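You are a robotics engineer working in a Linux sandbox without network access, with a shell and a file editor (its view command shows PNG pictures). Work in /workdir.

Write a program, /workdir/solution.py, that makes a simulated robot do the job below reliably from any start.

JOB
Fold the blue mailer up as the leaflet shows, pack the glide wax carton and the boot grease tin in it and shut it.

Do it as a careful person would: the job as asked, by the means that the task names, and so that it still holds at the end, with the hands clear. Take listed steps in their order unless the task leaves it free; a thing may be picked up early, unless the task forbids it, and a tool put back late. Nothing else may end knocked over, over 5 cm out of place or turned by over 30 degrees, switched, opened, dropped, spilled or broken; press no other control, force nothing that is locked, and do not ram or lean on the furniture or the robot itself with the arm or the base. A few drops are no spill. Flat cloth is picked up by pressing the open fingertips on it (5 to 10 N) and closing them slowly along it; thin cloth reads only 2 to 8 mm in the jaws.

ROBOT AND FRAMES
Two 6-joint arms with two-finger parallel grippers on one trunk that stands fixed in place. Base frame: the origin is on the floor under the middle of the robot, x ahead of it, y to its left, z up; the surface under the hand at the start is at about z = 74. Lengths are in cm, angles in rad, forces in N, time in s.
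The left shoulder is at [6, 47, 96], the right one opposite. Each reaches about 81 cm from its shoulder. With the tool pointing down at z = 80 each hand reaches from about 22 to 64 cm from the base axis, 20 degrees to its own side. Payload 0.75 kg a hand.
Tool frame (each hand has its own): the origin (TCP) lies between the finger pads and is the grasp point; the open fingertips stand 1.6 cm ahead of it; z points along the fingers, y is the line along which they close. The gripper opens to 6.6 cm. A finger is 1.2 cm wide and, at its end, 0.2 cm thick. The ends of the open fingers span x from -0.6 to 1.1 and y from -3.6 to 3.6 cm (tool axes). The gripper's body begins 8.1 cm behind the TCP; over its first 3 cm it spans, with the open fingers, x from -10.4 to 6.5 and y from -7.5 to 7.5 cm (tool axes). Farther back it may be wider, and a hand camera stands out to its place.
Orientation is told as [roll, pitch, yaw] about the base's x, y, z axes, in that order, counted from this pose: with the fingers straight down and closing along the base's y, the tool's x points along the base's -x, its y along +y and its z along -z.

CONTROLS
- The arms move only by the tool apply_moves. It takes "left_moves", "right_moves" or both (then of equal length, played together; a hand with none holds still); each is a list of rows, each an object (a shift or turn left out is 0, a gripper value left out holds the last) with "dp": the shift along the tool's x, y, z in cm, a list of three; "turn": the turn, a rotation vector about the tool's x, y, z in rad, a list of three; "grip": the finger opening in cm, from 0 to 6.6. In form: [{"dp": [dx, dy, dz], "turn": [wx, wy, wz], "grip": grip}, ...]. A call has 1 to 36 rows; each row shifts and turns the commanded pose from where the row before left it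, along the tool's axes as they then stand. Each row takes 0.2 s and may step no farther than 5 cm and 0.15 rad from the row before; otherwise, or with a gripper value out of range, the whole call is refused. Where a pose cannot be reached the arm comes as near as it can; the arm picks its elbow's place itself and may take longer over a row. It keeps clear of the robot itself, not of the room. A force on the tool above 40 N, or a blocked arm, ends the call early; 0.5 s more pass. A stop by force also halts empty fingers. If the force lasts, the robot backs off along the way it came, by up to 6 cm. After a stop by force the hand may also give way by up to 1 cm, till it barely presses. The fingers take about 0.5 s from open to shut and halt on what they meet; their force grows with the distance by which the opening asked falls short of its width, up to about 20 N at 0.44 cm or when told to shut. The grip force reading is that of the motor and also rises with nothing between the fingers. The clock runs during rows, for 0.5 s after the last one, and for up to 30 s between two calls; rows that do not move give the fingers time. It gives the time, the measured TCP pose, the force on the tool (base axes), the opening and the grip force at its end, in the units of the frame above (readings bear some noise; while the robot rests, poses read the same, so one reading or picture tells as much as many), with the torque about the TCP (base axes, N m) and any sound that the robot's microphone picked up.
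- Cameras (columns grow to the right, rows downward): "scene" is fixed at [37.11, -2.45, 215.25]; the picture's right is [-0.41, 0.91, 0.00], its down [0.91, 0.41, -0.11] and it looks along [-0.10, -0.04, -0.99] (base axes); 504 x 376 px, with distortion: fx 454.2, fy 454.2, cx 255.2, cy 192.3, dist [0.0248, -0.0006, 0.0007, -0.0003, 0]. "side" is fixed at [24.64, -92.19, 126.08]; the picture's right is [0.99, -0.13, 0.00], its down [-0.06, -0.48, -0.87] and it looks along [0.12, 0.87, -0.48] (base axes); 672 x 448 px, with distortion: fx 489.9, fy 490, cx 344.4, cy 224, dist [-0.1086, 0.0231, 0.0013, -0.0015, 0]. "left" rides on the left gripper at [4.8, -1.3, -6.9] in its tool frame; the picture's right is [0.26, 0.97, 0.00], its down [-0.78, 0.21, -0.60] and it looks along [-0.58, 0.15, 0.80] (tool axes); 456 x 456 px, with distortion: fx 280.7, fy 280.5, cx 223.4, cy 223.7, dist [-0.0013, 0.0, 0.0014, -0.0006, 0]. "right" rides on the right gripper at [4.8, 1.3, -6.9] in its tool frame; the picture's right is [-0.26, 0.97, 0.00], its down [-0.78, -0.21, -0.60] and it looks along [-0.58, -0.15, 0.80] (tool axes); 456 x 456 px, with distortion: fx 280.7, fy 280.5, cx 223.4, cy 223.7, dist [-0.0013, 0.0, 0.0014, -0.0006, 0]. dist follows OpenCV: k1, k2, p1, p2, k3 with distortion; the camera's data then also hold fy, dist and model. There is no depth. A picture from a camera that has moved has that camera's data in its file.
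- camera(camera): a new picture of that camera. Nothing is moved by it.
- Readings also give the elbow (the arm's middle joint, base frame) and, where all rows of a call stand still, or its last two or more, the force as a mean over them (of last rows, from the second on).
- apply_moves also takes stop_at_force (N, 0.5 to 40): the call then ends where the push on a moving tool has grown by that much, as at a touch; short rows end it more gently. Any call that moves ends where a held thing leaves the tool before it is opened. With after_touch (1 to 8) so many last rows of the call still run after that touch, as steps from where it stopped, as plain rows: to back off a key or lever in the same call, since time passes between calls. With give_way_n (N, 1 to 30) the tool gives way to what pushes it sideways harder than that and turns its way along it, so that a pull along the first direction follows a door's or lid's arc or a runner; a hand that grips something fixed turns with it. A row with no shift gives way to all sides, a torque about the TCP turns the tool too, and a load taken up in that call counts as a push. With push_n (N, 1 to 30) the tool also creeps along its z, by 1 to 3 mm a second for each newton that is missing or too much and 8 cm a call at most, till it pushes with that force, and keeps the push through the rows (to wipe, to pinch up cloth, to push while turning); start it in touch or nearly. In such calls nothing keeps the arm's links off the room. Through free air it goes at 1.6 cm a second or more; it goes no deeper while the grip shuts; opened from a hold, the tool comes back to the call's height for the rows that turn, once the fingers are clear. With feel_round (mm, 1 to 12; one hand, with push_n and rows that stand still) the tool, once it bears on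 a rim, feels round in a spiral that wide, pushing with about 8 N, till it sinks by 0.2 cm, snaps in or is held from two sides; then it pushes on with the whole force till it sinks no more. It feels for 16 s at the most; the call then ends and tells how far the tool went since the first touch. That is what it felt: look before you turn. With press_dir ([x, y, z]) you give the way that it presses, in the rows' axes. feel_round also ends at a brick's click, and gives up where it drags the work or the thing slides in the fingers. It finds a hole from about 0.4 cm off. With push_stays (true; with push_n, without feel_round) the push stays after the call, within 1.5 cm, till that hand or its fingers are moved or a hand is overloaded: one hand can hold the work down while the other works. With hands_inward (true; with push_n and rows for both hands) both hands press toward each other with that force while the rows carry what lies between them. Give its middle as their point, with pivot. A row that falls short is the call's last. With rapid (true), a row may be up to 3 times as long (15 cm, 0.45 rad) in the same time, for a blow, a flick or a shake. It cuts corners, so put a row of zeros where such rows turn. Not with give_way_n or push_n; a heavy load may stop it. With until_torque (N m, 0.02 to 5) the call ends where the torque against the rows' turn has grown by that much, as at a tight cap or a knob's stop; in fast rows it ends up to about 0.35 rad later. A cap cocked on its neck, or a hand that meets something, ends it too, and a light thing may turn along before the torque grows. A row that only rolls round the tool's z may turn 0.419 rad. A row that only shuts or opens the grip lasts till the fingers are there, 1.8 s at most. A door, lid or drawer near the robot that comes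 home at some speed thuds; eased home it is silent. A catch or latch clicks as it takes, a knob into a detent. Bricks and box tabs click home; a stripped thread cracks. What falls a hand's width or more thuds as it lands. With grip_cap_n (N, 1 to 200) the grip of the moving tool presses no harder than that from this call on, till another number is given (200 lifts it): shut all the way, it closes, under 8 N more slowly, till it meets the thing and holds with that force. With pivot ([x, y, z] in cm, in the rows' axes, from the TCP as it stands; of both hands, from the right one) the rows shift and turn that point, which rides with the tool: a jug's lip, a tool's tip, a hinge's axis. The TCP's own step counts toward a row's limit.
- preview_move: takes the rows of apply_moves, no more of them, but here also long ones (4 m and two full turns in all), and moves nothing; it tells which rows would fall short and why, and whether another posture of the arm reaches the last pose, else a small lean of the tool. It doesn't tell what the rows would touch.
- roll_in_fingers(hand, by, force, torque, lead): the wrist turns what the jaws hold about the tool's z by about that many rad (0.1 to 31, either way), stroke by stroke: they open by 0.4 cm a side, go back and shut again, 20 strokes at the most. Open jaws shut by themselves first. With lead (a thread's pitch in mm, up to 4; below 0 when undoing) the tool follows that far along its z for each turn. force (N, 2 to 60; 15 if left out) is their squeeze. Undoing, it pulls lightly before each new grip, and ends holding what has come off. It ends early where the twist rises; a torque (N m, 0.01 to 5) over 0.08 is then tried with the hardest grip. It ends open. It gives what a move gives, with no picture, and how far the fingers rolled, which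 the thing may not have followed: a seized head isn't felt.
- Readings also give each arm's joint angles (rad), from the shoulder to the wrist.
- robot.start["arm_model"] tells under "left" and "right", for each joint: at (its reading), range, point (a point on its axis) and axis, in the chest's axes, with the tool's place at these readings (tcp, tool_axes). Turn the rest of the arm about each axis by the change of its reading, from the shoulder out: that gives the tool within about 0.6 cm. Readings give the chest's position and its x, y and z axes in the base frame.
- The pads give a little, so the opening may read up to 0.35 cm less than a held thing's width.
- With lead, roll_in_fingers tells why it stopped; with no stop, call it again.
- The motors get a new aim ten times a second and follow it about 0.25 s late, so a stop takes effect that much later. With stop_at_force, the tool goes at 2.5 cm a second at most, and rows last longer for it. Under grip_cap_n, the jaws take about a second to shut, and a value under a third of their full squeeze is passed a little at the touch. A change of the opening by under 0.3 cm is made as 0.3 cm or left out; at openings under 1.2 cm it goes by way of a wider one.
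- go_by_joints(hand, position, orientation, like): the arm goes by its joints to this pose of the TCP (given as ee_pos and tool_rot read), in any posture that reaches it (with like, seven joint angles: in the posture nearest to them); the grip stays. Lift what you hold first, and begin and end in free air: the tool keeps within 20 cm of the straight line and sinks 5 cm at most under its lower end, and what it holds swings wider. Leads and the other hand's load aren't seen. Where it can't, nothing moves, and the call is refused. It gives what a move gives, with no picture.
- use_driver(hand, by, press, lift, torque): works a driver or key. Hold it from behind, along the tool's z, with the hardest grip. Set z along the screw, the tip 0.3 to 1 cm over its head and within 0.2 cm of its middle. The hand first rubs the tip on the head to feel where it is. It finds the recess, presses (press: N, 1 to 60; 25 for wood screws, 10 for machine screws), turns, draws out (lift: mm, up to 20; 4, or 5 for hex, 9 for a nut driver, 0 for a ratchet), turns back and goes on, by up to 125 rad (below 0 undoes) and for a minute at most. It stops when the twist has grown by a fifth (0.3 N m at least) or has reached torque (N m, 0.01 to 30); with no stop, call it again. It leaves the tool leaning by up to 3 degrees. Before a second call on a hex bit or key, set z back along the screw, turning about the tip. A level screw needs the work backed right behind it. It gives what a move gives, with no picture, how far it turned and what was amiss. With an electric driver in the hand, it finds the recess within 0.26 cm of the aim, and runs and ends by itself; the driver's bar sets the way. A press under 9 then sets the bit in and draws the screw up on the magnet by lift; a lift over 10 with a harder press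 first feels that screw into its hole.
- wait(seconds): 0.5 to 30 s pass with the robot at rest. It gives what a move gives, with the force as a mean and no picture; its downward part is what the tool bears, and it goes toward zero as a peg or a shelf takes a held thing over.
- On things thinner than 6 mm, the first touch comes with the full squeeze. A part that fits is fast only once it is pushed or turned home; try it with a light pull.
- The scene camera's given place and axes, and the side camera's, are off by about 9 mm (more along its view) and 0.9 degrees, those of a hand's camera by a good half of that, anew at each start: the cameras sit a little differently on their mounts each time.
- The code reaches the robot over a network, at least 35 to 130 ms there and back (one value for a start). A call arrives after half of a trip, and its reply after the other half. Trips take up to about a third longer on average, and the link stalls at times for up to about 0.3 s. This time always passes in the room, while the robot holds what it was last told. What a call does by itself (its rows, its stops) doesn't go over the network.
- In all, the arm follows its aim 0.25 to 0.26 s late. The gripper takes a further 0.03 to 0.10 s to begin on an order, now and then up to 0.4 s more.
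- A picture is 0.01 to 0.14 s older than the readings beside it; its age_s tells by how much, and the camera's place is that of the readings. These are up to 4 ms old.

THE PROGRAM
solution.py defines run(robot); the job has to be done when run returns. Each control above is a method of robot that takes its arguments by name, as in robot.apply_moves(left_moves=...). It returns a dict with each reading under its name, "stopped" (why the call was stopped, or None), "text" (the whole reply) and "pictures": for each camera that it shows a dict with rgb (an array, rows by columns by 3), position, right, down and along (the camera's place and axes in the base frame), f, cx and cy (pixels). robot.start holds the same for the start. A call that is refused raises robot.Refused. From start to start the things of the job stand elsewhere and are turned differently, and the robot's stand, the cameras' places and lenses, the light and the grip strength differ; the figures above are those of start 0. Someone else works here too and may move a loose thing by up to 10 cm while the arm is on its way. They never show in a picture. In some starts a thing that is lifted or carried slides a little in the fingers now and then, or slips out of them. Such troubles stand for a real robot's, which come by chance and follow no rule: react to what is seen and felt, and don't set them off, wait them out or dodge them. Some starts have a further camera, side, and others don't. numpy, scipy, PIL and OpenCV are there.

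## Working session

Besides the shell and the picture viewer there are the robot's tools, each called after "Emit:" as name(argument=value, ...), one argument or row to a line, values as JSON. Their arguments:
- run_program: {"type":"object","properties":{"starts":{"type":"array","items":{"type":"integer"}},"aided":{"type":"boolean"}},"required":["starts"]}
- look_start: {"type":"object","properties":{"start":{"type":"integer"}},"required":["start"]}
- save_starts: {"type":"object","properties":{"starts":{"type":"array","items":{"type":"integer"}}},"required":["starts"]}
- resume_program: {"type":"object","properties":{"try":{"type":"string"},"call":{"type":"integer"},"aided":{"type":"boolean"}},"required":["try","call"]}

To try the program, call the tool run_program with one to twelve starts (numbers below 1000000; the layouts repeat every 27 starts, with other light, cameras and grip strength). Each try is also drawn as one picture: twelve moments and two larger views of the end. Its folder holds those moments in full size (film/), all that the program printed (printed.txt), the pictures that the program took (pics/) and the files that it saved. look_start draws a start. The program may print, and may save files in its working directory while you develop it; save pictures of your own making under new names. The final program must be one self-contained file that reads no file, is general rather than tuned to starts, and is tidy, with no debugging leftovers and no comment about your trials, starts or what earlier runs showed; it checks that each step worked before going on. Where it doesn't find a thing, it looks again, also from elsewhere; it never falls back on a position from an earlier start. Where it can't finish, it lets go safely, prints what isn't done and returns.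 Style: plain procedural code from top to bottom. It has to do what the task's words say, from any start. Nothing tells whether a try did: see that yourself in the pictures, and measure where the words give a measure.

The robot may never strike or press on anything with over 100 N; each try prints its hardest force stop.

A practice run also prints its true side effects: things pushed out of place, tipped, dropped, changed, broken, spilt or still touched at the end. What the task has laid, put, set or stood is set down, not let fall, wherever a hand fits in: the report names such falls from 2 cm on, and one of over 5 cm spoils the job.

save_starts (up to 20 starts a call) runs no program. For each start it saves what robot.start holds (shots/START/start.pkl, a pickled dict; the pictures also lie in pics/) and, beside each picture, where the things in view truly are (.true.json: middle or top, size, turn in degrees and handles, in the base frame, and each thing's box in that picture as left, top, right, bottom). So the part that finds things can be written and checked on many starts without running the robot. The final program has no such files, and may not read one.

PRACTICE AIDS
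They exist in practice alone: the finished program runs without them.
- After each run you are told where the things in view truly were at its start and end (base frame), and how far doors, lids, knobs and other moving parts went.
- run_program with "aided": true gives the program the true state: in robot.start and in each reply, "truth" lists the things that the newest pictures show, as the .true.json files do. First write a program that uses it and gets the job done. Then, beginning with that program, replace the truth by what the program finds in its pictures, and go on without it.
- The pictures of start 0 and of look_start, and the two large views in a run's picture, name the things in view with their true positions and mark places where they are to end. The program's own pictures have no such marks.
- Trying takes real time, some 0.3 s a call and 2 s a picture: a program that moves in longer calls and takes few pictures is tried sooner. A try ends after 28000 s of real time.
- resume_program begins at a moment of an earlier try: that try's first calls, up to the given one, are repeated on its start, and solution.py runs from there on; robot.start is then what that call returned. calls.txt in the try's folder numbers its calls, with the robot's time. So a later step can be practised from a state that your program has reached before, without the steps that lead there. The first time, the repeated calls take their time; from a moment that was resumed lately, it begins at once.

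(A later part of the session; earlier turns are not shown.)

```bash
cd /workdir; ls; ls runs; wc -l src/*.py dev/*.py; cat src/a_base.py
```

```text
dev
mk.sh
pics
runs
shots
solution.py
src
start0
v
003_start0
004_start13
005_start13
006_start13
007_start13
008_start13
008_start26
009_start13
010_start13
011_start13
012_start13
013_start13
014_start13
015_start13
016_start13
017_start13
018_start13
019_start13
020_start13
  214 src/a_base.py
  175 src/b_cal.py
   46 src/c_box.py
   79 src/e_moves.py
   16 dev/cam.py
   36 dev/clear.py
   65 dev/dev.py
   19 dev/exp.py
   35 dev/exp_survey.py
   37 dev/fake.py
   52 dev/fing.py
   70 dev/flat.py
   39 dev/he.py
   13 dev/kfit.py
   33 dev/kin.py
   72 dev/lib0.py
   16 dev/mont.py
   15 dev/ov.py
   21 dev/rec.py
   37 dev/rect.py
   16 dev/sag2.py
   30 dev/sagfit.py
   21 dev/shape.py
 1157 total
import numpy as np
import cv2
from scipy.ndimage import map_coordinates
from scipy.spatial.transform import Rotation

# ---------------------------------------------------------------- geometry

HANDS = ('left', 'right')
SIDE = {'left': 1, 'right': -1}
OTHER = {'left': 'right', 'right': 'left'}
JOINTS = [0, 1, 3, 4, 5, 6]
DOWN = np.diag([-1.0, 1.0, -1.0])
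EX, EY, EZ = np.eye(3)
TABLE = 74.0
OPEN = 6.6

S = {}      # the robot, its last reading and all that has been found out
ARM = {}    # for each hand: its model, its calibration and its command


class Trouble(Exception):
    """A step of the job could not be done."""


def unit(v):
    v = np.asarray(v, float)
    return v / np.linalg.norm(v)


def turn(v):
    """The rotation matrix of a rotation vector."""
    return cv2.Rodrigues(np.asarray(v, float))[0]


def turn_of(R):
    return Rotation.from_matrix(R).as_rotvec()


def about(axis, degrees):
    return turn(np.asarray(axis, float) * np.radians(degrees))


def from_rpy(rpy):
    return Rotation.from_euler('xyz', rpy).as_matrix() @ DOWN


def aim(z, y):
    """Tool axes with the fingers along z, closing as nearly along y as may be."""
    z = unit(z)
    y = unit(np.asarray(y, float) - z * np.dot(y, z))
    return np.stack([np.cross(y, z), y, z], 1)


# ---------------------------------------------------------------- the arms

# Calibration: joint offsets, the foot's shift and turn, the camera's shift and
# turn on its mount, and joint errors that vary over a turn. These are their spreads.
CAL_SPREAD = np.r_[[0.05] * 6, [0.3] * 3, [0.008] * 3, [0.5] * 3, [0.008] * 3, [0.008] * 12]


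def set_up(robot):
    S.update(robot=robot, now=robot.start)
    for h in HANDS:
        m = robot.start['arm_model'][h]
        chest = np.array([0, 0, round(robot.start['chest position'][2])])
        u, _, vt = np.linalg.svd(np.array(m['tool_axes']).T)
        p, R = read_pose(h)
        pic = robot.start['pictures'][h]
        u2, _, vt2 = np.linalg.svd(R.T @ np.array([pic['right'], pic['down'], pic['along']]).T)
        ARM[h] = dict(at=np.array(m['at'])[JOINTS], point=np.array(m['point'])[JOINTS] + chest,
                      axis=np.array([unit(m['axis'][j]) for j in JOINTS]), range=np.array(m['range'])[JOINTS],
                      tcp=np.array(m['tcp']) + chest, axes=u @ vt,
                      cam_at=R.T @ (np.array(pic['position']) - p), cam_axes=u2 @ vt2,
                      cal=np.zeros(len(CAL_SPREAD)), grip=OPEN,
                      sag=np.array([0, 16, 9, 0, -1, 0]) / 1000, rub=np.array([2, 13, 9, 5, 3, 4]) / 1000)
        take_over(h)


def read_pose(h):
    return np.array(S['now'][h + '_ee_pos'], float), from_rpy(S['now'][h + '_tool_rot'])


def joints(h):
    return np.array(S['now'][h + '_joint angles'], float)[JOINTS]


def take_over(h):
    """Begin anew from where the arm stands: its command is its measured pose."""
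    ARM[h].update(sent=read_pose(h), goal=joints(h), way=np.zeros(6), lead=np.zeros(6), trim=np.zeros(6))


def chain(h, q):
    """Tool place, tool axes, and each joint's point and axis, by the robot's own model."""
    a = ARM[h]
    R, t, points, axes = np.eye(3), np.zeros(3), [], []
    for j in range(6):
        points.append(R @ a['point'][j] + t)
        axes.append(R @ a['axis'][j])
        R = R @ turn(a['axis'][j] * (q[j] - a['at'][j]))
        t = points[-1] - R @ a['point'][j]
    return R @ a['tcp'] + t, R @ a['axes'], np.array(points), np.array(axes)


def true_chain(h, q, cal=None):
    """The same with the calibration applied."""
    k = ARM[h]['cal'] if cal is None else cal
    p, R, points, axes = chain(h, q + k[:6] + k[18:24] * np.sin(q) + k[24:30] * np.cos(q))
    B, foot = turn(k[9:12]), ARM[h]['point'][0]
    return B @ (p - foot) + foot + k[6:9], B @ R, (points - foot) @ B.T + foot + k[6:9], axes @ B.T


def pose(h):
    """Where the tool truly is."""
    return true_chain(h, joints(h))[:2]


def goal_pose(h):
    """Where the tool was last sent."""
    return true_chain(h, ARM[h]['goal'])[:2]


def solve_arm(h, p, R, q):
    """Joint angles near q that put the tool at p, R, and by how many cm they miss."""
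    low, high = (ARM[h]['range'] + [0.06, -0.06]).T
    for _ in range(60):
        at, A, points, axes = true_chain(h, q)
        miss = np.r_[p - at, 20 * turn_of(R @ A.T)]
        if np.abs(miss).max() < 0.004:
            break
        J = np.vstack([np.cross(axes, at - points).T, 20 * axes.T])
        step = np.linalg.solve(J.T @ J + 0.3 * np.eye(6), J.T @ miss)
        q = np.clip(q + step * min(1, 0.3 / np.abs(step).max()), low, high)
    return q, np.abs(miss).max()


def joint_path(h, stops, step):
    """Joint angles and openings, row by row, along straight lines through (place, axes, opening) stops."""
    q, grip = ARM[h]['goal'], ARM[h]['grip']
    p0, R0 = goal_pose(h)
    path = []
    for p1, R1, grip1 in stops:
        w = turn_of(R1 @ R0.T)
        n = max(1, int(np.ceil(max(np.linalg.norm(p1 - p0) / step, np.linalg.norm(w) / min(0.1, 0.04 + 0.03 * step)))))
        grip = grip if grip1 is None else grip1
        for i in range(1, n + 1):
            q, miss = solve_arm(h, p0 + (p1 - p0) * i / n, turn(w * i / n) @ R0, q)
            if miss > 1.0:
                raise Trouble('the %s hand cannot reach %s' % (h, np.round(p1, 1)) + str(np.round(q, 2)))
            path.append((q, grip))
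        p0, R0 = p1, R1
    return path


def rows_for(h, path):
    """Rows that lead the soft joints along a path, making up for their sag and friction."""
    a, rows = ARM[h], []
    for q, grip in path:
        a['way'] = np.clip(a['way'] + (q - a['goal']) / 0.002, -1, 1)
        a['goal'], a['grip'] = q, grip
        a['lead'] = a['way'] * a['rub'] - a['sag'] + a['trim']
        p1, R1 = chain(h, q + a['lead'])[:2]
        p0, R0 = a['sent']
        w = turn_of(R0.T @ R1)
        n = max(1, int(np.ceil(max(np.linalg.norm(p1 - p0) / 4.9, np.linalg.norm(w) / 0.148))))
        for i in range(n):
            R = R0 @ turn(w * i / n)
            rows.append({'dp': (R.T @ (p1 - p0) / n).tolist(), 'turn': (w / n).tolist(), 'grip': float(grip)})
        a['sent'] = p1, R1
    return rows


def play(paths, rest=0, **options):
    """Run joint paths of one or both hands. False if the call was stopped."""
    rows = {h: rows_for(h, path) for h, path in paths.items()}
    n = max(len(r) for r in rows.values()) + rest
    for r in rows.values():
        r += [{'dp': [0, 0, 0]}] * (n - len(r))
    for i in range(0, n, 36):
        S['now'] = S['robot'].apply_moves(**{h + '_moves': r[i:i + 36] for h, r in rows.items()}, **options)
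        if S['now']['stopped'] or 'out of reach' in S['now']['text']:
            for h in HANDS:
                take_over(h)
            return False
    return True


def move(h, p, R=None, grip=None, step=2.5, **options):
    return play({h: joint_path(h, [(np.asarray(p, float), goal_pose(h)[1] if R is None else R, grip)], step)}, **options)


def resync(h):
    """Give the arm its command as a whole pose, so that it is known exactly."""
    a = ARM[h]
    a.update(way=np.zeros(6), trim=np.zeros(6), lead=-a['sag'])
    p, R = a['sent'] = chain(h, a['goal'] + a['lead'])[:2]
    S['now'] = S['robot'].go_by_joints(hand=h, position=p.tolist(), like=S['now'][h + '_joint angles'],
                                       orientation=Rotation.from_matrix(R @ DOWN).as_euler('xyz').tolist())


def settle(h, within=0.12, tries=4):
    """In free air: nudge the command until the tool stands at its goal."""
    a = ARM[h]
    for _ in range(tries):
        if np.linalg.norm(pose(h)[0] - goal_pose(h)[0]) < within:
            break
        short = a['goal'] - joints(h)
        for j in np.where(np.abs(short) * [55, 55, 35, 15, 20, 5] > within * 0.6)[0]:
            if short[j] * a['way'][j] > 0.5 * abs(short[j]):
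                a['trim'][j] += short[j] * 0.8
            else:
                a['way'][j] = np.sign(short[j])
                a['trim'][j] = 0
        play({h: [(a['goal'], a['grip'])]})
    return np.linalg.norm(pose(h)[0] - goal_pose(h)[0])
```

```bash
cd /workdir; cat src/b_cal.py src/c_box.py src/e_moves.py
```

```text
# ---------------------------------------------------------------- cameras

def view_of(pic, place, axes):
    """A camera: its picture, lens, place and axes (right, down, along as columns)."""
    return dict(rgb=pic['rgb'].astype(np.float32), f=np.array([pic['f'], pic.get('fy', pic['f'])]),
                centre=np.array([pic['cx'], pic['cy']]), dist=np.array(pic.get('dist', np.zeros(5)), float),
                at=np.array(place, float), axes=np.array(axes, float))


def hand_camera(h, q, cal=None):
    k = ARM[h]['cal'] if cal is None else cal
    p, R = true_chain(h, q, k)[:2]
    return p + R @ (ARM[h]['cam_at'] + k[12:15]), R @ turn(k[15:18]) @ ARM[h]['cam_axes']


def look(name):
    pic = S['robot'].camera(camera=name)['pictures'][name]
    if name in HANDS:
        view = view_of(pic, *hand_camera(name, joints(name)))
    else:
        view = view_of(pic, pic['position'], np.array([pic['right'], pic['down'], pic['along']]).T)
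        view = shifted(view, S.get(name, np.zeros(6)))
    view.update(name=name, q={h: joints(h) for h in HANDS}, grip={h: S['now'][h + '_opening'] for h in HANDS})
    return view


def shifted(view, x):
    return dict(view, at=view['at'] + x[:3], axes=turn(x[3:6]) @ view['axes'])


def project(view, points):
    c = (np.asarray(points, float) - view['at']) @ view['axes']
    z = np.maximum(c[..., 2], 1e-3)
    x, y = np.clip(c[..., 0] / z, -1.6, 1.6), np.clip(c[..., 1] / z, -1.6, 1.6)
    k1, k2, p1, p2, _ = view['dist']
    r2 = x * x + y * y
    d = 1 + k1 * r2 + k2 * r2 * r2
    return np.stack([x * d + 2 * p1 * x * y + p2 * (r2 + 2 * x * x),
                     y * d + p1 * (r2 + 2 * y * y) + 2 * p2 * x * y], -1) * view['f'] + view['centre']


def sample(image, uv, outside=np.nan):
    return map_coordinates(image, [uv[..., 1], uv[..., 0]], order=1, cval=outside)


def normals(view, points, along, outward):
    """Pixels of edge points and the unit vectors that point out of the edge there."""
    uv = project(view, points)
    t = project(view, points + 0.02 * along) - uv
    n = np.stack([t[:, 1], -t[:, 0]], 1) / (np.linalg.norm(t, axis=1)[:, None] + 1e-9)
    return uv, n * np.sign(((project(view, points + 0.02 * outward) - uv) * n).sum(1))[:, None]


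def robust_step(residual, x, spread, scale, weight=0.25):
    """One Gauss-Newton step with a prior of zero; gives the new x and the data's information matrix."""
    r = residual(x)
    J = np.stack([(residual(x + e) - r) / 1e-4 for e in np.eye(len(x)) * 1e-4], 1)
    w = weight / (scale ** 2 + r ** 2)
    info = J.T @ (J * w[:, None])
    return x - np.linalg.solve(info + np.diag(spread ** -2.0), J.T @ (w * r) + x / spread ** 2), info


HALF = [(-11.95, 1.0), (-11.95, 9.0), (-11.65, 9.0), (-11.65, 11.9), (-10.3, 14.2), (-6.4, 14.2), (-5.7, 14.2), (-5.7, 15.63), (-5.4, 15.63), (-5.15, 22.45), (5.15, 22.45), (5.4, 15.63), (5.7, 15.63), (5.7, 14.2), (6.4, 14.2), (10.3, 14.2), (11.65, 11.9), (11.65, 9.0), (11.94, 9.0), (12.1, 8.2), (12.6, 9.8), (13.8, 11.2), (15.3, 12.4), (17.0, 13.55), (20.4, 13.55), (22.2, 8.2), (22.9, 8.2), (22.9, 7.7), (26.5, 7.7), (27.9, 7.1), (28.5, 5.7)]


def flat_outline():
    corners = np.array(HALF + [(u, -v) for u, v in HALF[::-1]])
    points, along = [], []
    for a, b in zip(corners[:-1], corners[1:]):
        length = np.linalg.norm(b - a)
        for s in np.arange(0.3, length - 0.25, 0.35) if length > 0.9 else []:
            points.append([*(a + (b - a) * s / length), 0.3])
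            along.append([*((b - a) / length), 0])
    return np.array(points), np.array(along)


def fit_flat(view, place, widths=(40, 40, 30, 20, 12, 8, 5, 3, 3)):
    """How the camera must be shifted and turned to see the flat blank at place; with its information."""
    points, along = flat_outline()
    Rz = turn([0, 0, place[2]])
    points, along = points @ Rz.T + [place[0], place[1], TABLE], along @ Rz.T
    blue = view['rgb'][..., 2] - view['rgb'][..., 0]
    share = blue / (view['rgb'].sum(-1) + 40)
    x = np.zeros(6)
    for width in widths:
        uv, n = normals(shifted(view, x), points, along, np.cross(EZ, along))
        steps = np.arange(-width - 4, width + 4.1, 0.5)
        line = uv[:, None] + n[:, None] * steps[None, :, None]
        B, G = sample(share, line), sample(blue, line)
        fall = np.where((B[:, :-16] > 0.12) & (np.minimum(B[:, 16:], B[:, 12:-4]) < -0.02), G[:, 7:-9] - G[:, 9:-7], -1)
        fall = np.nan_to_num(fall, nan=-1)
        k, good = fall.argmax(1), fall.max(1) > 5
        if good.sum() < 30:
            return x, np.zeros((6, 6)), 9.0, 0
        near = np.take_along_axis(G, k[:, None] + np.arange(1, 15), 1)[good]
        found = steps[k[good] + 1] + 0.5 * (np.clip(near / near[:, :1], 0, 1).sum(1) - 0.5)
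        target = uv[good] + n[good] * found[:, None]

        def residual(x):
            return ((project(shifted(view, x), points[good]) - target) * n[good]).sum(1)
        for _ in range(3):
            x, info = robust_step(residual, x, np.r_[[1.0] * 3, [0.08] * 3], max(0.5, width / 6))
    return x, info, np.median(np.abs(residual(x))), int((np.abs(residual(x)) < 1).sum())


def finger_edges():
    """Points, directions and outward directions of the open fingers' edges, in tool axes."""
    out = []
    for s in (1, -1):
        for d in np.linspace(0.2, 3.2, 12):
            out.append([[-0.19 - 0.196 * d, s * 3.3, 1.64 - d], [-0.196, 0, -1], [-1, 0, 0]])
            out.append([[0.85 + 0.222 * d, s * (3.26 + 0.37 * d), 1.64 - d], [0.222, s * 0.37, -1], [1, s * 0.3, 0]])
        for x in np.linspace(-0.03, 0.69, 8):
            out.append([[x, s * 3.3, 1.64], [1, 0, 0], [0, 0, 1]])
    return np.array(out, float).transpose(1, 0, 2)


def fit_mount(h, views):
    """The hand camera's shift and turn on its mount, from where it sees its own open fingers."""
    light = np.percentile([v['rgb'].sum(-1) for v in views], 70, axis=0).astype(np.float32)
    view = dict(views[0], at=ARM[h]['cam_at'], axes=ARM[h]['cam_axes'])
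    points, along, outward = finger_edges()
    grid = np.array(np.meshgrid(*[np.arange(-1.5, 1.51, 0.1)] * 3)).reshape(3, -1).T
    soft = cv2.GaussianBlur(np.log(light + 30), (0, 0), 2)
    inner = sample(soft, project(view, (points - 0.2 * outward)[::2] - grid[:, None]), 5)
    outer = sample(soft, project(view, (points + 0.2 * outward)[::2] - grid[:, None]), 5)
    x = np.r_[grid[(outer - inner).mean(1).argmax()], 0, 0, 0]
    for width in (8, 5, 3, 2):
        uv, n = normals(shifted(view, x), points, along, outward)
        steps = np.arange(-width - 1, width + 1.1, 0.25)
        G = sample(light, uv[:, None] + n[:, None] * steps[None, :, None], 0)
        target = uv + n * steps[cv2.GaussianBlur(G[:, 8:] - G[:, :-8], (9, 1), 1.5).argmax(1) + 4][:, None]
        for _ in range(3):
            x, info = robust_step(lambda x: ((project(shifted(view, x), points) - target) * n).sum(1),
                                  x, CAL_SPREAD[12:18], max(0.4, width / 5))
    return x, info


def whitener(info, floor):
    """A matrix that scales a 6-vector's error to unit size, given its information and a least spread."""
    cov = np.linalg.inv(info + np.diag([0.1] * 3 + [10.0] * 3)) + np.diag(np.square(floor))
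    return np.linalg.cholesky(np.linalg.inv(cov)).T


def calibrate(sights, mounts, place):
    """Fit both arms and the blank's place to the camera poses seen against the blank."""
    n = len(CAL_SPREAD)
    spread = np.r_[CAL_SPREAD, CAL_SPREAD, 2, 2, 0.1]

    def residual(x):
        out = []
        for h, q, at, axes, scale in sights:
            p, R = hand_camera(h, q, x[HANDS.index(h) * n:][:n])
            Rz = turn([0, 0, place[2] + x[-1]])
            origin = np.array([place[0] + x[-3], place[1] + x[-2], TABLE])
            out.append(scale @ np.r_[Rz.T @ (p - origin) - at, turn_of(Rz.T @ R @ axes.T)])
        for h, (mount, scale) in mounts.items():
            out.append(scale @ (x[HANDS.index(h) * n:][12:18] - mount))
        return np.concatenate(out)
    x = np.r_[ARM['left']['cal'], ARM['right']['cal'], 0, 0, 0]
    for scale in (30, 10, 4, 3):
        x, _ = robust_step(residual, x, spread, scale, scale ** 2)
    ARM['left']['cal'], ARM['right']['cal'] = x[:n], x[n:2 * n]
    return np.array(place) + x[-3:], np.sqrt(np.mean(residual(x) ** 2))


def sight_of(h, view, place, **options):
    """The hand camera's pose in the blank's frame, or None if the blank was not seen well."""
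    x, info, error, count = fit_flat(view, place, **options)
    if error > 0.6 or count < 70:
        return None
    seen, Rz = shifted(view, x), turn([0, 0, place[2]])
    B = np.kron(np.eye(2), Rz)
    return (h, view['q'][h], Rz.T @ (seen['at'] - [place[0], place[1], TABLE]), Rz.T @ seen['axes'],
            whitener(B.T @ info @ B, [0.05] * 3 + [0.002] * 3))


# ---------------------------------------------------------------- the mailer

# The blank's own axes: u toward the lid, v to the left, z up, from the middle of its bottom.
CARD = 0.3


def panel_table():
    """Each panel's parent, a point on its crease, the way it points when flat, and its flat outline."""
    def both(half):
        return half + [(u, -v) for u, v in half[::-1]]
    table = {'base': (None, (0, 0), (1, 0), both([(-5.65, 9.33), (5.65, 9.33)])),
             'front': ('base', (-5.65, 0), (-1, 0), both([(-11.95, 9), (-5.65, 9)])),
             'back': ('base', (5.65, 0), (1, 0), both([(5.65, 9), (11.94, 9)])),
             'lid': ('back', (11.94, 0), (1, 0), both([(11.94, 8.2), (22.9, 8.2)])),
             'flap': ('lid', (22.9, 0), (1, 0), both([(22.9, 7.7), (26.5, 7.7), (27.9, 7.1), (28.5, 5.7)]))}
    ear = [(6.0, 9), (6.0, 14.2), (10.3, 14.2), (11.65, 11.9), (11.65, 9)]
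    wing = [(12.1, 8.2), (12.6, 9.8), (13.8, 11.2), (15.3, 12.4), (17, 13.55), (20.4, 13.55), (22.2, 8.2)]
    for h, s in SIDE.items():
        for name, parent, outline in [('front ear', 'front', [(-u, v) for u, v in ear[::-1]]),
                                      ('back ear', 'back', ear), ('wing', 'lid', wing),
                                      ('outer', 'base', [(-5.7, 9.33), (-5.7, 15.63), (5.7, 15.63), (5.7, 9.33)]),
                                      ('top', h + ' outer', [(-5.7, 15.63), (-5.7, 16.3), (5.7, 16.3), (5.7, 15.63)]),
                                      ('inner', h + ' top', [(-5.4, 16.3), (-5.15, 22.45), (5.15, 22.45), (5.4, 16.3)])]:
            table[h + ' ' + name] = (parent, (0, s * outline[0][1]), (0, s), [(u, s * v) for u, v in outline][::s])
    return table


PANELS = panel_table()


def panel_poses(angles):
    """For each panel the turn and shift that take its flat place to its folded one."""
    poses = {'base': (np.eye(3), np.zeros(3))}
    for name, (parent, point, way, _) in list(PANELS.items())[1:]:
        R, t = poses[parent]
        A, c = about([way[1], -way[0], 0], angles.get(name, 0)), np.array([*point, CARD / 2])
        poses[name] = R @ A, R @ (c - A @ c) + t
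    return poses


def on_panel(name, u, v, z, angles):
    """Where a point of the flat blank comes to lie."""
    R, t = panel_poses(angles)[name]
    return R @ [u, v, z] + t


# ---------------------------------------------------------------- moves about the mailer

TIP = np.array([0.33, 0, 1.64])


def to_world(point):
    x, y, yaw = S['place']
    return np.array([x, y, TABLE]) + turn([0, 0, yaw]) @ np.asarray(point, float)


def to_blank(point):
    return turn([0, 0, -S['place'][2]]) @ (point - to_world([0, 0, 0]))


def stance(h, point, rise, swing=0, roll=0, grip=0, finger=0):
    """The tool's place, axes and opening that put a fingertip at a point of the blank's frame.

    The hand stands to its own side, rise degrees above the table and swung toward the lid.
    finger is 1 for the outer fingertip, -1 for the inner one and 0 for the point between them.
    """
    s = SIDE[h]
    R = turn([0, 0, S['place'][2]]) @ about(EZ, -s * swing) @ about(EX, s * (rise - 90)) @ DOWN @ about(EZ, s * roll)
    return to_world(point) - R @ (TIP + [0, s * finger * grip / 2, 0]), R, grip


def fingertip(h, finger=0):
    """Where a fingertip is, in the blank's frame."""
    p, R = pose(h)
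    return to_blank(p + R @ (TIP + [0, SIDE[h] * finger * S['now'][h + '_opening'] / 2, 0]))


def go(h, *stops, step=2.5, **options):
    return play({h: joint_path(h, stops, step)}, **options)


def shift(h, by, grip=None, **options):
    """Move the tool by a vector of the blank's frame."""
    return move(h, goal_pose(h)[0] + turn([0, 0, S['place'][2]]) @ np.asarray(by, float), grip=grip, **options)


def pause(seconds):
    S['now'] = S['robot'].wait(seconds=seconds)


def touch_down(h, load, finger=0):
    """Lower the hand from just above the table until it lags its goal by load (cm)."""
    for _ in range(8):
        before = pose(h)[0][2]
        lag = before - goal_pose(h)[0][2]
        by = np.clip(fingertip(h, finger)[2] - 0.5 + load - lag, 0.25, 0.8)
        shift(h, [0, 0, -by], step=0.5)
        lag = pose(h)[0][2] - goal_pose(h)[0][2]
        if lag > load - 0.1 and fingertip(h, finger)[2] < 0.9:
            return
    raise Trouble('the %s hand does not find the table' % h)


def hold(h, u, v, rise=55, swing=0, load=0.7):
    """Pin the blank to the table with shut fingers."""
    go(h, stance(h, [u, v + SIDE[h] * 2, 9], rise, swing), stance(h, [u, v, 1.2], rise, swing))
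    touch_down(h, load)


def lift_edge(h, u, v, length, angle):
    """Push a fingertip against a flat panel's outer edge at (u, v) and drag the edge up."""
    s = SIDE[h]
    go(h, stance(h, [u, s * (v + 1.5), 6], 68, grip=OPEN, finger=1), stance(h, [u, s * (v + 1.0), 1.0], 68, grip=OPEN, finger=1))
    touch_down(h, 0.35, 1); sh('down', h, s)
    shift(h, [0, -s * 0.5, -0.4], grip=4.4, step=0.2); sh('in', h, s)
    play({h: [(ARM[h]['goal'], 0)]}, grip_cap_n=4); sh('cap', h, s)
    p, R = goal_pose(h)
    for part in np.array_split(np.radians(np.arange(4, angle + 1, 4)), 3):
        way = [turn([0, 0, S['place'][2]]) @ [0, -s * (length * (1 - np.cos(a)) + 0.4), length * np.sin(a) + 0.5] for a in part]
        go(h, *[(p + d, R, 0) for d in way], step=0.25); sh('up', h, s)
    held = S['now'][h + '_opening'] > 0.5
    shift(h, [0, s * 2.5, 0], grip=OPEN, grip_cap_n=200); sh('off', h, s)
    return held
```

```bash
cd /workdir; cat dev/dev.py dev/exp.py dev/exp_survey.py dev/fake.py dev/mont.py dev/rec.py
```

```text
# ------------------------------------------------ development only
import sys, pickle, os
sys.path.insert(0, '/workdir/dev')
from rec import Rec
def log(*a):
    with open('log.txt', 'a') as f: print(S['robot'].n, ' '.join(map(str, a)).replace(', ', ',').replace('.0,', ',').replace('.0]', ']'), file=f)
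def rr(a, n=2): return np.round(a, n).tolist()
SHORT = {'front wall': 'F', 'back wall': 'B', 'lid': 'L', 'tuck flap': 'T', 'blue mailer': 'M'}
TR = {}
def truth():
    r = getattr(S['robot'], 'last', None) if 'last' in S['robot'].__dict__ else S['robot'].start
    for t in r.get('truth') or []:
        n = t['name'].replace('blue mailer ', '')
        TR[SHORT.get(n) or ''.join(w[0] for w in n.split())] = dict(t, n=S['robot'].n)
    return TR
def angles():
    T = truth(); m = T['M']
    return 'M%s,%d%s ' % (m['centre'][:2], m['yaw'] + 90, ',t%d' % m['tilt'] if m['tilt'] else '') + ' '.join('%s=%d%s' % (n, round(t['now']), '' if t['n'] == S['robot'].n else '?') for n, t in sorted(T.items()) if abs(t.get('now', 0)) > 0.9)
def true_place():
    T = truth(); m = T['M']; a = np.radians(m['yaw'] + 90)
    if 'low' in T and 'row' in T and T['low']['n'] == T['row']['n'] == m['n']:
        d = np.array(T['low']['pivot']) - T['row']['pivot']; a = 0.6 * (np.arctan2(d[1], d[0]) - np.pi / 2) + 0.4 * a
    return np.array([m['centre'][0], m['centre'][1], a])
def save(tag):
    pickle.dump(({k: v for k, v in S.items() if k not in ('robot', 'now')}, ARM), open('state_%s.pkl' % tag, 'wb')); log('SAVED', tag)
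def restore(robot, run, tag):
    import glob
    s, a = pickle.load(open(glob.glob('/workdir/runs/%s*' % run)[0] + '/state_%s.pkl' % tag, 'rb'))
    S.update(s); ARM.update(a); S.update(robot=robot, now=robot.start)
def status(tag, h, pt=(0, 0, 0)):
    p, R = pose(h); g, G = goal_pose(h); pt = np.array(pt, float)
    extra = S['now']['text'].split('chest axes')[1].split('\n', 1)[1:] if 'chest axes' in S['now']['text'] else ''
    log(tag, h[0], rr(p + R @ pt), 'e', rr(p + R @ pt - g - G @ pt), 'F', rr(S['now'][h + '_ft_force'], 0), 'g', S['now'][h + '_opening'], angles(), extra or '')
def wait(s):
    S['now'] = S['robot'].wait(seconds=s); log('wait', s, angles())
def W(u, v, z=0):
    x, y, a = S['place']
    return np.array([x, y, TABLE]) + turn([0, 0, a]) @ [u, v, z]
def D(u, v, z=0):
    return turn([0, 0, S['place'][2]]) @ [u, v, z]
def B(p):
    x, y, a = S['place']
    return turn([0, 0, -a]) @ (np.array(p) - [x, y, TABLE])
def tip(h, s=0):
    return np.array([0.3, s * S['now'][h + '_opening'] / 2, 1.64])
def st(tag, h, s=0):
    p, R = pose(h); g, G = goal_pose(h); pt = tip(h, s)
    extra = [l[-70:] for l in S['now']['text'].split('\n') if 'reach' in l or 'sound' in l or 'heard' in l]
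    log(tag, h[0], rr(B(p + R @ pt)), 'e', rr(p + R @ pt - g - G @ pt), 'F', rr(S['now'][h + '_ft_force'], 0), 'g', S['now'][h + '_opening'], angles(), S['now']['stopped'] or '', extra or '')
def goto(h, at, R, grip, s=0, **kw):
    return move(h, at - R @ [0.3, s * grip / 2, 1.64], R, grip, **kw)
def snap(*names):
    for n in names or ('side',):
        S['robot'].camera(camera=n)
def touch(h, depth, s=0):
    """go down till the tool lags by depth"""
    for i in range(8):
        lag = pose(h)[0][2] - goal_pose(h)[0][2]
        if i and lag > depth - 0.05: break
        move(h, goal_pose(h)[0] - EZ * (0.6 if i == 0 else min(0.35, depth - lag + 0.05)), step=0.5); st('touch', h, s)
def retruth():
    S['place'] = true_place() + S['gauge']
def sh(tag, h, s=0):
    p, R = pose(h); g, G = goal_pose(h); pt = tip(h, s)
    log(tag, rr(B(p + R @ pt)), 'e', rr(p + R @ pt - g - G @ pt, 1), 'F', rr(S['now'][h + '_ft_force'], 0), S['now'][h + '_opening'], angles(), S['now']['stopped'] or '')
def wall_point(e, s, angle, r, v=8.2):
    return on_panel('back' if e > 0 else 'front', e * (5.65 + r), s * v, -0.2, {'back': angle, 'front': angle})
def run(robot):
    robot = Rec(robot); restore(robot, '010', 'cal'); snap('scene')
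    S['gauge'] = S['place'] - true_place(); S['gauge'][2] = 0
    for h in HANDS: resync(h)
    h = 'right'; s = -1
    move(h, [36, -25, 90], DOWN); snap('right')
    hold('left', 3, 3); sh('hold', 'left'); retruth()
    lift_edge(h, 8.0, 14.2, 5.2, 36); save('ear'); retruth()
    go(h, stance(h, [9, s * 16.5, 3], 42), stance(h, [9, s * 15.5, 0.8], 42)); sh('a', h)
    go(h, stance(h, [9, s * 15.0, 0.45], 42), step=0.5); sh('b', h)
    go(h, stance(h, [9.3, s * 12, 0.7], 42), step=0.5); sh('c', h)
    go(h, stance(h, [10, s * 9.5, 1.2], 40), step=0.5); sh('d', h); snap('side')
    for a, rise, swing in ((30, 36, 5), (50, 30, 15), (70, 28, 25), (85, 30, 28), (98, 32, 28)):
        go(h, stance(h, wall_point(1, s, a, 4.6, 8.8), rise, swing), step=0.7); sh('w%d' % a, h)
        if a in (50, 98): snap('side')
    pause(3); sh('held', h)
    go(h, stance(h, wall_point(1, s, 60, 4.6, 8.8), 28, 22), stance(h, wall_point(1, s, 45, 4.6, 10), 28, 18), stance(h, wall_point(1, s, 45, 4.6, 18), 28, 10), stance(h, [5, s * 25, 14], 50), step=1.2); sh('rest', h); save('back1'); snap('side')
def survey(place):
    sights, views = [], {h: [] for h in HANDS}
    c = np.array([place[0], place[1], TABLE])
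    for h in HANDS:
        s = SIDE[h]
        move(OTHER[h], [33, -s * 33, 96], DOWN)
        for dx, dy, z, roll, pitch, yaw in [(0, 16, 22, 10, 0, 10), (-4, 18, 14, 45, 0, 0), (-3, 8, 12, 25, 10, 30), (4, 12, 13, 35, 15, 70),
                                            (0, 20, 12, 20, 0, 95), (-4, 6, 16, 20, -10, 60), (3, 14, 15, 50, 20, 30), (-2, 18, 14, 0, 10, 45)]:
            R = about(EX, -s * roll) @ about(EY, pitch) @ about(EZ, -s * yaw) @ DOWN
            move(h, c + [dx, s * dy, z], R)
            v = look(h); views[h].append(v)
            t = sight_of(h, v, place)
            if t: sights.append(t)
            else: log('no sight', h, dx, dy)
    mounts = {}
    for h in HANDS:
        x, info = fit_mount(h, views[h]); mounts[h] = x, whitener(info, [0.06] * 3 + [0.002] * 3)
    place, rms = calibrate(sights, mounts, place)
    for h in HANDS: log(h, 'mount', rr(mounts[h][0][:3]), rr(ARM[h]['cal'][12:15]), 'q', rr(np.degrees(ARM[h]['cal'][:6]), 1), 'base', rr(ARM[h]['cal'][6:9]))
    log('place', rr(place, 3), 'rms', rr(rms), len(sights))
    return place
def run(robot):
    robot = Rec(robot); set_up(robot)
    S['place'] = survey(true_place()); save('cal')
    move('left', [33, 33, 96], DOWN)
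    h = 'right'
    for roll, pitch, grip, pt in ((0, 0, 6.6, (0.3, -3.3, 1.6)), (30, 0, 6.6, (0.3, -3.3, 1.6)), (55, 0, 6.6, (0.3, -3.3, 1.6)), (30, 0, 0, (0.3, 0, 1.6)), (0, -30, 0, (0.85, 0, 1.6))):
        R = about(EX, roll) @ about(EY, pitch) @ DOWN; pt = np.array(pt)
        at = lambda z: np.array([33, -27, z]) - R @ pt
        move(h, at(80), R, grip); status('up', h, pt)
        move(h, at(75.2), step=1); status('near', h, pt); settle(h); status('settled', h, pt)
        for z in np.arange(74.9, 73.5, -0.2):
            move(h, at(z)); status('d', h, pt)
            if pose(h)[0][2] - goal_pose(h)[0][2] > 0.4: break
        move(h, at(80)); ARM[h]['trim'][:] = 0
"""Kinematic stand-in: python3 dev/fake.py RUN CALL  (dry-runs solution.py from that recorded reply)"""
import sys, os, copy, pickle, numpy as np
sys.path.insert(0, '/workdir/dev')
from rec import load
G = {}
exec(compile(open('/workdir/solution.py').read(), '/workdir/solution.py', 'exec'), G)
class Fake:
    class Refused(Exception): pass
    def __init__(s, start):
        s.start = start; s.now = dict(start); s.cmd = {}; s.q = {}; s.pics = dict(start.get('pictures') or {})
    def init(s):
        if not s.cmd:
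            for h in G['HANDS']:
                s.q[h] = np.array(s.now[h + '_joint angles'])[G['JOINTS']]; s.cmd[h] = G['ARM'][h]['sent']
    def put(s, h):
        a = G['ARM'][h]; q = a['goal'].copy()
        p, R = G['true_chain'](h, q)[:2]; g = a['grip']
        low = min((p + R @ [0.3, k * g / 2, 1.64])[2] for k in (-1, 1))
        if low < 74.15: q = G['solve_arm'](h, p + [0, 0, 74.15 - low], R, q)[0]
        j = np.zeros(7); j[G['JOINTS']] = q; p, R = G['chain'](h, q)[:2]
        s.now = dict(s.now); s.now.update({h + '_joint angles': j.tolist(), h + '_ee_pos': p.tolist(), h + '_opening': g, 'stopped': None,
            h + '_tool_rot': G['Rotation'].from_matrix(R @ G['DOWN']).as_euler('xyz').tolist()})
    def apply_moves(s, **kw):
        for h in G['HANDS']:
            if h + '_moves' in kw: s.put(h)
        return s.now
    def go_by_joints(s, hand, **kw): s.put(hand); return s.now
    def wait(s, **kw): return s.now
    def camera(s, camera): return dict(s.now, pictures=s.pics)
if __name__ == '__main__':
    rec = load(sys.argv[1]); r = {}
    for x in rec:
        if x[0] <= int(sys.argv[2]): r.update({k: v for k, v in x[3].items() if v is not None and not (isinstance(v, (list, dict)) and not v)}, stopped=None)
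    os.makedirs('/tmp/fake', exist_ok=True); os.chdir('/tmp/fake'); open('log.txt', 'w')
    G['run'](Fake(r))
    if len(sys.argv) > 3: print(open('log.txt').read())
    print('dry run ok')
import sys,glob,cv2,numpy as np,os
# usage: mont.py run pattern cols size [first last]
d=glob.glob(f'/workdir/runs/{sys.argv[1]}*')[0]
fs=sorted(f for p in sys.argv[2].split(',') for f in glob.glob(f'{d}/pics/*{p}*.png'))
if len(sys.argv)>5: fs=[f for f in fs if int(sys.argv[5])<=int(os.path.basename(f).split('_')[0])<=int(sys.argv[6])]
cols=int(sys.argv[3]);sz=int(sys.argv[4])
ims=[]
for f in fs:
    i=cv2.imread(f)
    if i.shape[0]==i.shape[1]: i=i[::-1,::-1]
    else:
        h,w=i.shape[:2]; i=i[:,(w-h)//2:(w+h)//2]
    i=cv2.resize(i,(sz,sz),interpolation=cv2.INTER_AREA if sz<i.shape[0] else cv2.INTER_CUBIC).copy()
    cv2.putText(i,os.path.basename(f)[:-4],(3,14),0,0.5,(0,255,255),1); ims.append(i)
while len(ims)%cols: ims.append(ims[0]*0)
cv2.imwrite('/workdir/v/a.png',np.vstack([np.hstack(ims[i:i+cols]) for i in range(0,len(ims),cols)]))
"""Development wrapper: records every call and reply."""
import pickle, time, os
class Rec:
    def __init__(self, robot):
        self.r = robot; self.start = robot.start; self.Refused = robot.Refused; self.n = 0
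        self.f = open('rec.pkl', 'wb'); self.dump('start', {}, robot.start)
    def dump(self, name, kw, r):
        d = dict(r); d['pictures'] = {k: dict(v) for k, v in (r.get('pictures') or {}).items()}
        pickle.dump((self.n, name, kw, d, time.time()), self.f); self.f.flush()
    def __getattr__(self, name):
        def call(**kw):
            r = getattr(self.r, name)(**kw); self.n += 1; self.dump(name, kw, r); self.last = r
            return r
        return call
def load(run):
    import glob
    out = []
    with open(glob.glob(f'/workdir/runs/{run}*')[0] + '/rec.pkl', 'rb') as f:
        while True:
            try: out.append(pickle.load(f))
            except EOFError: return out
```

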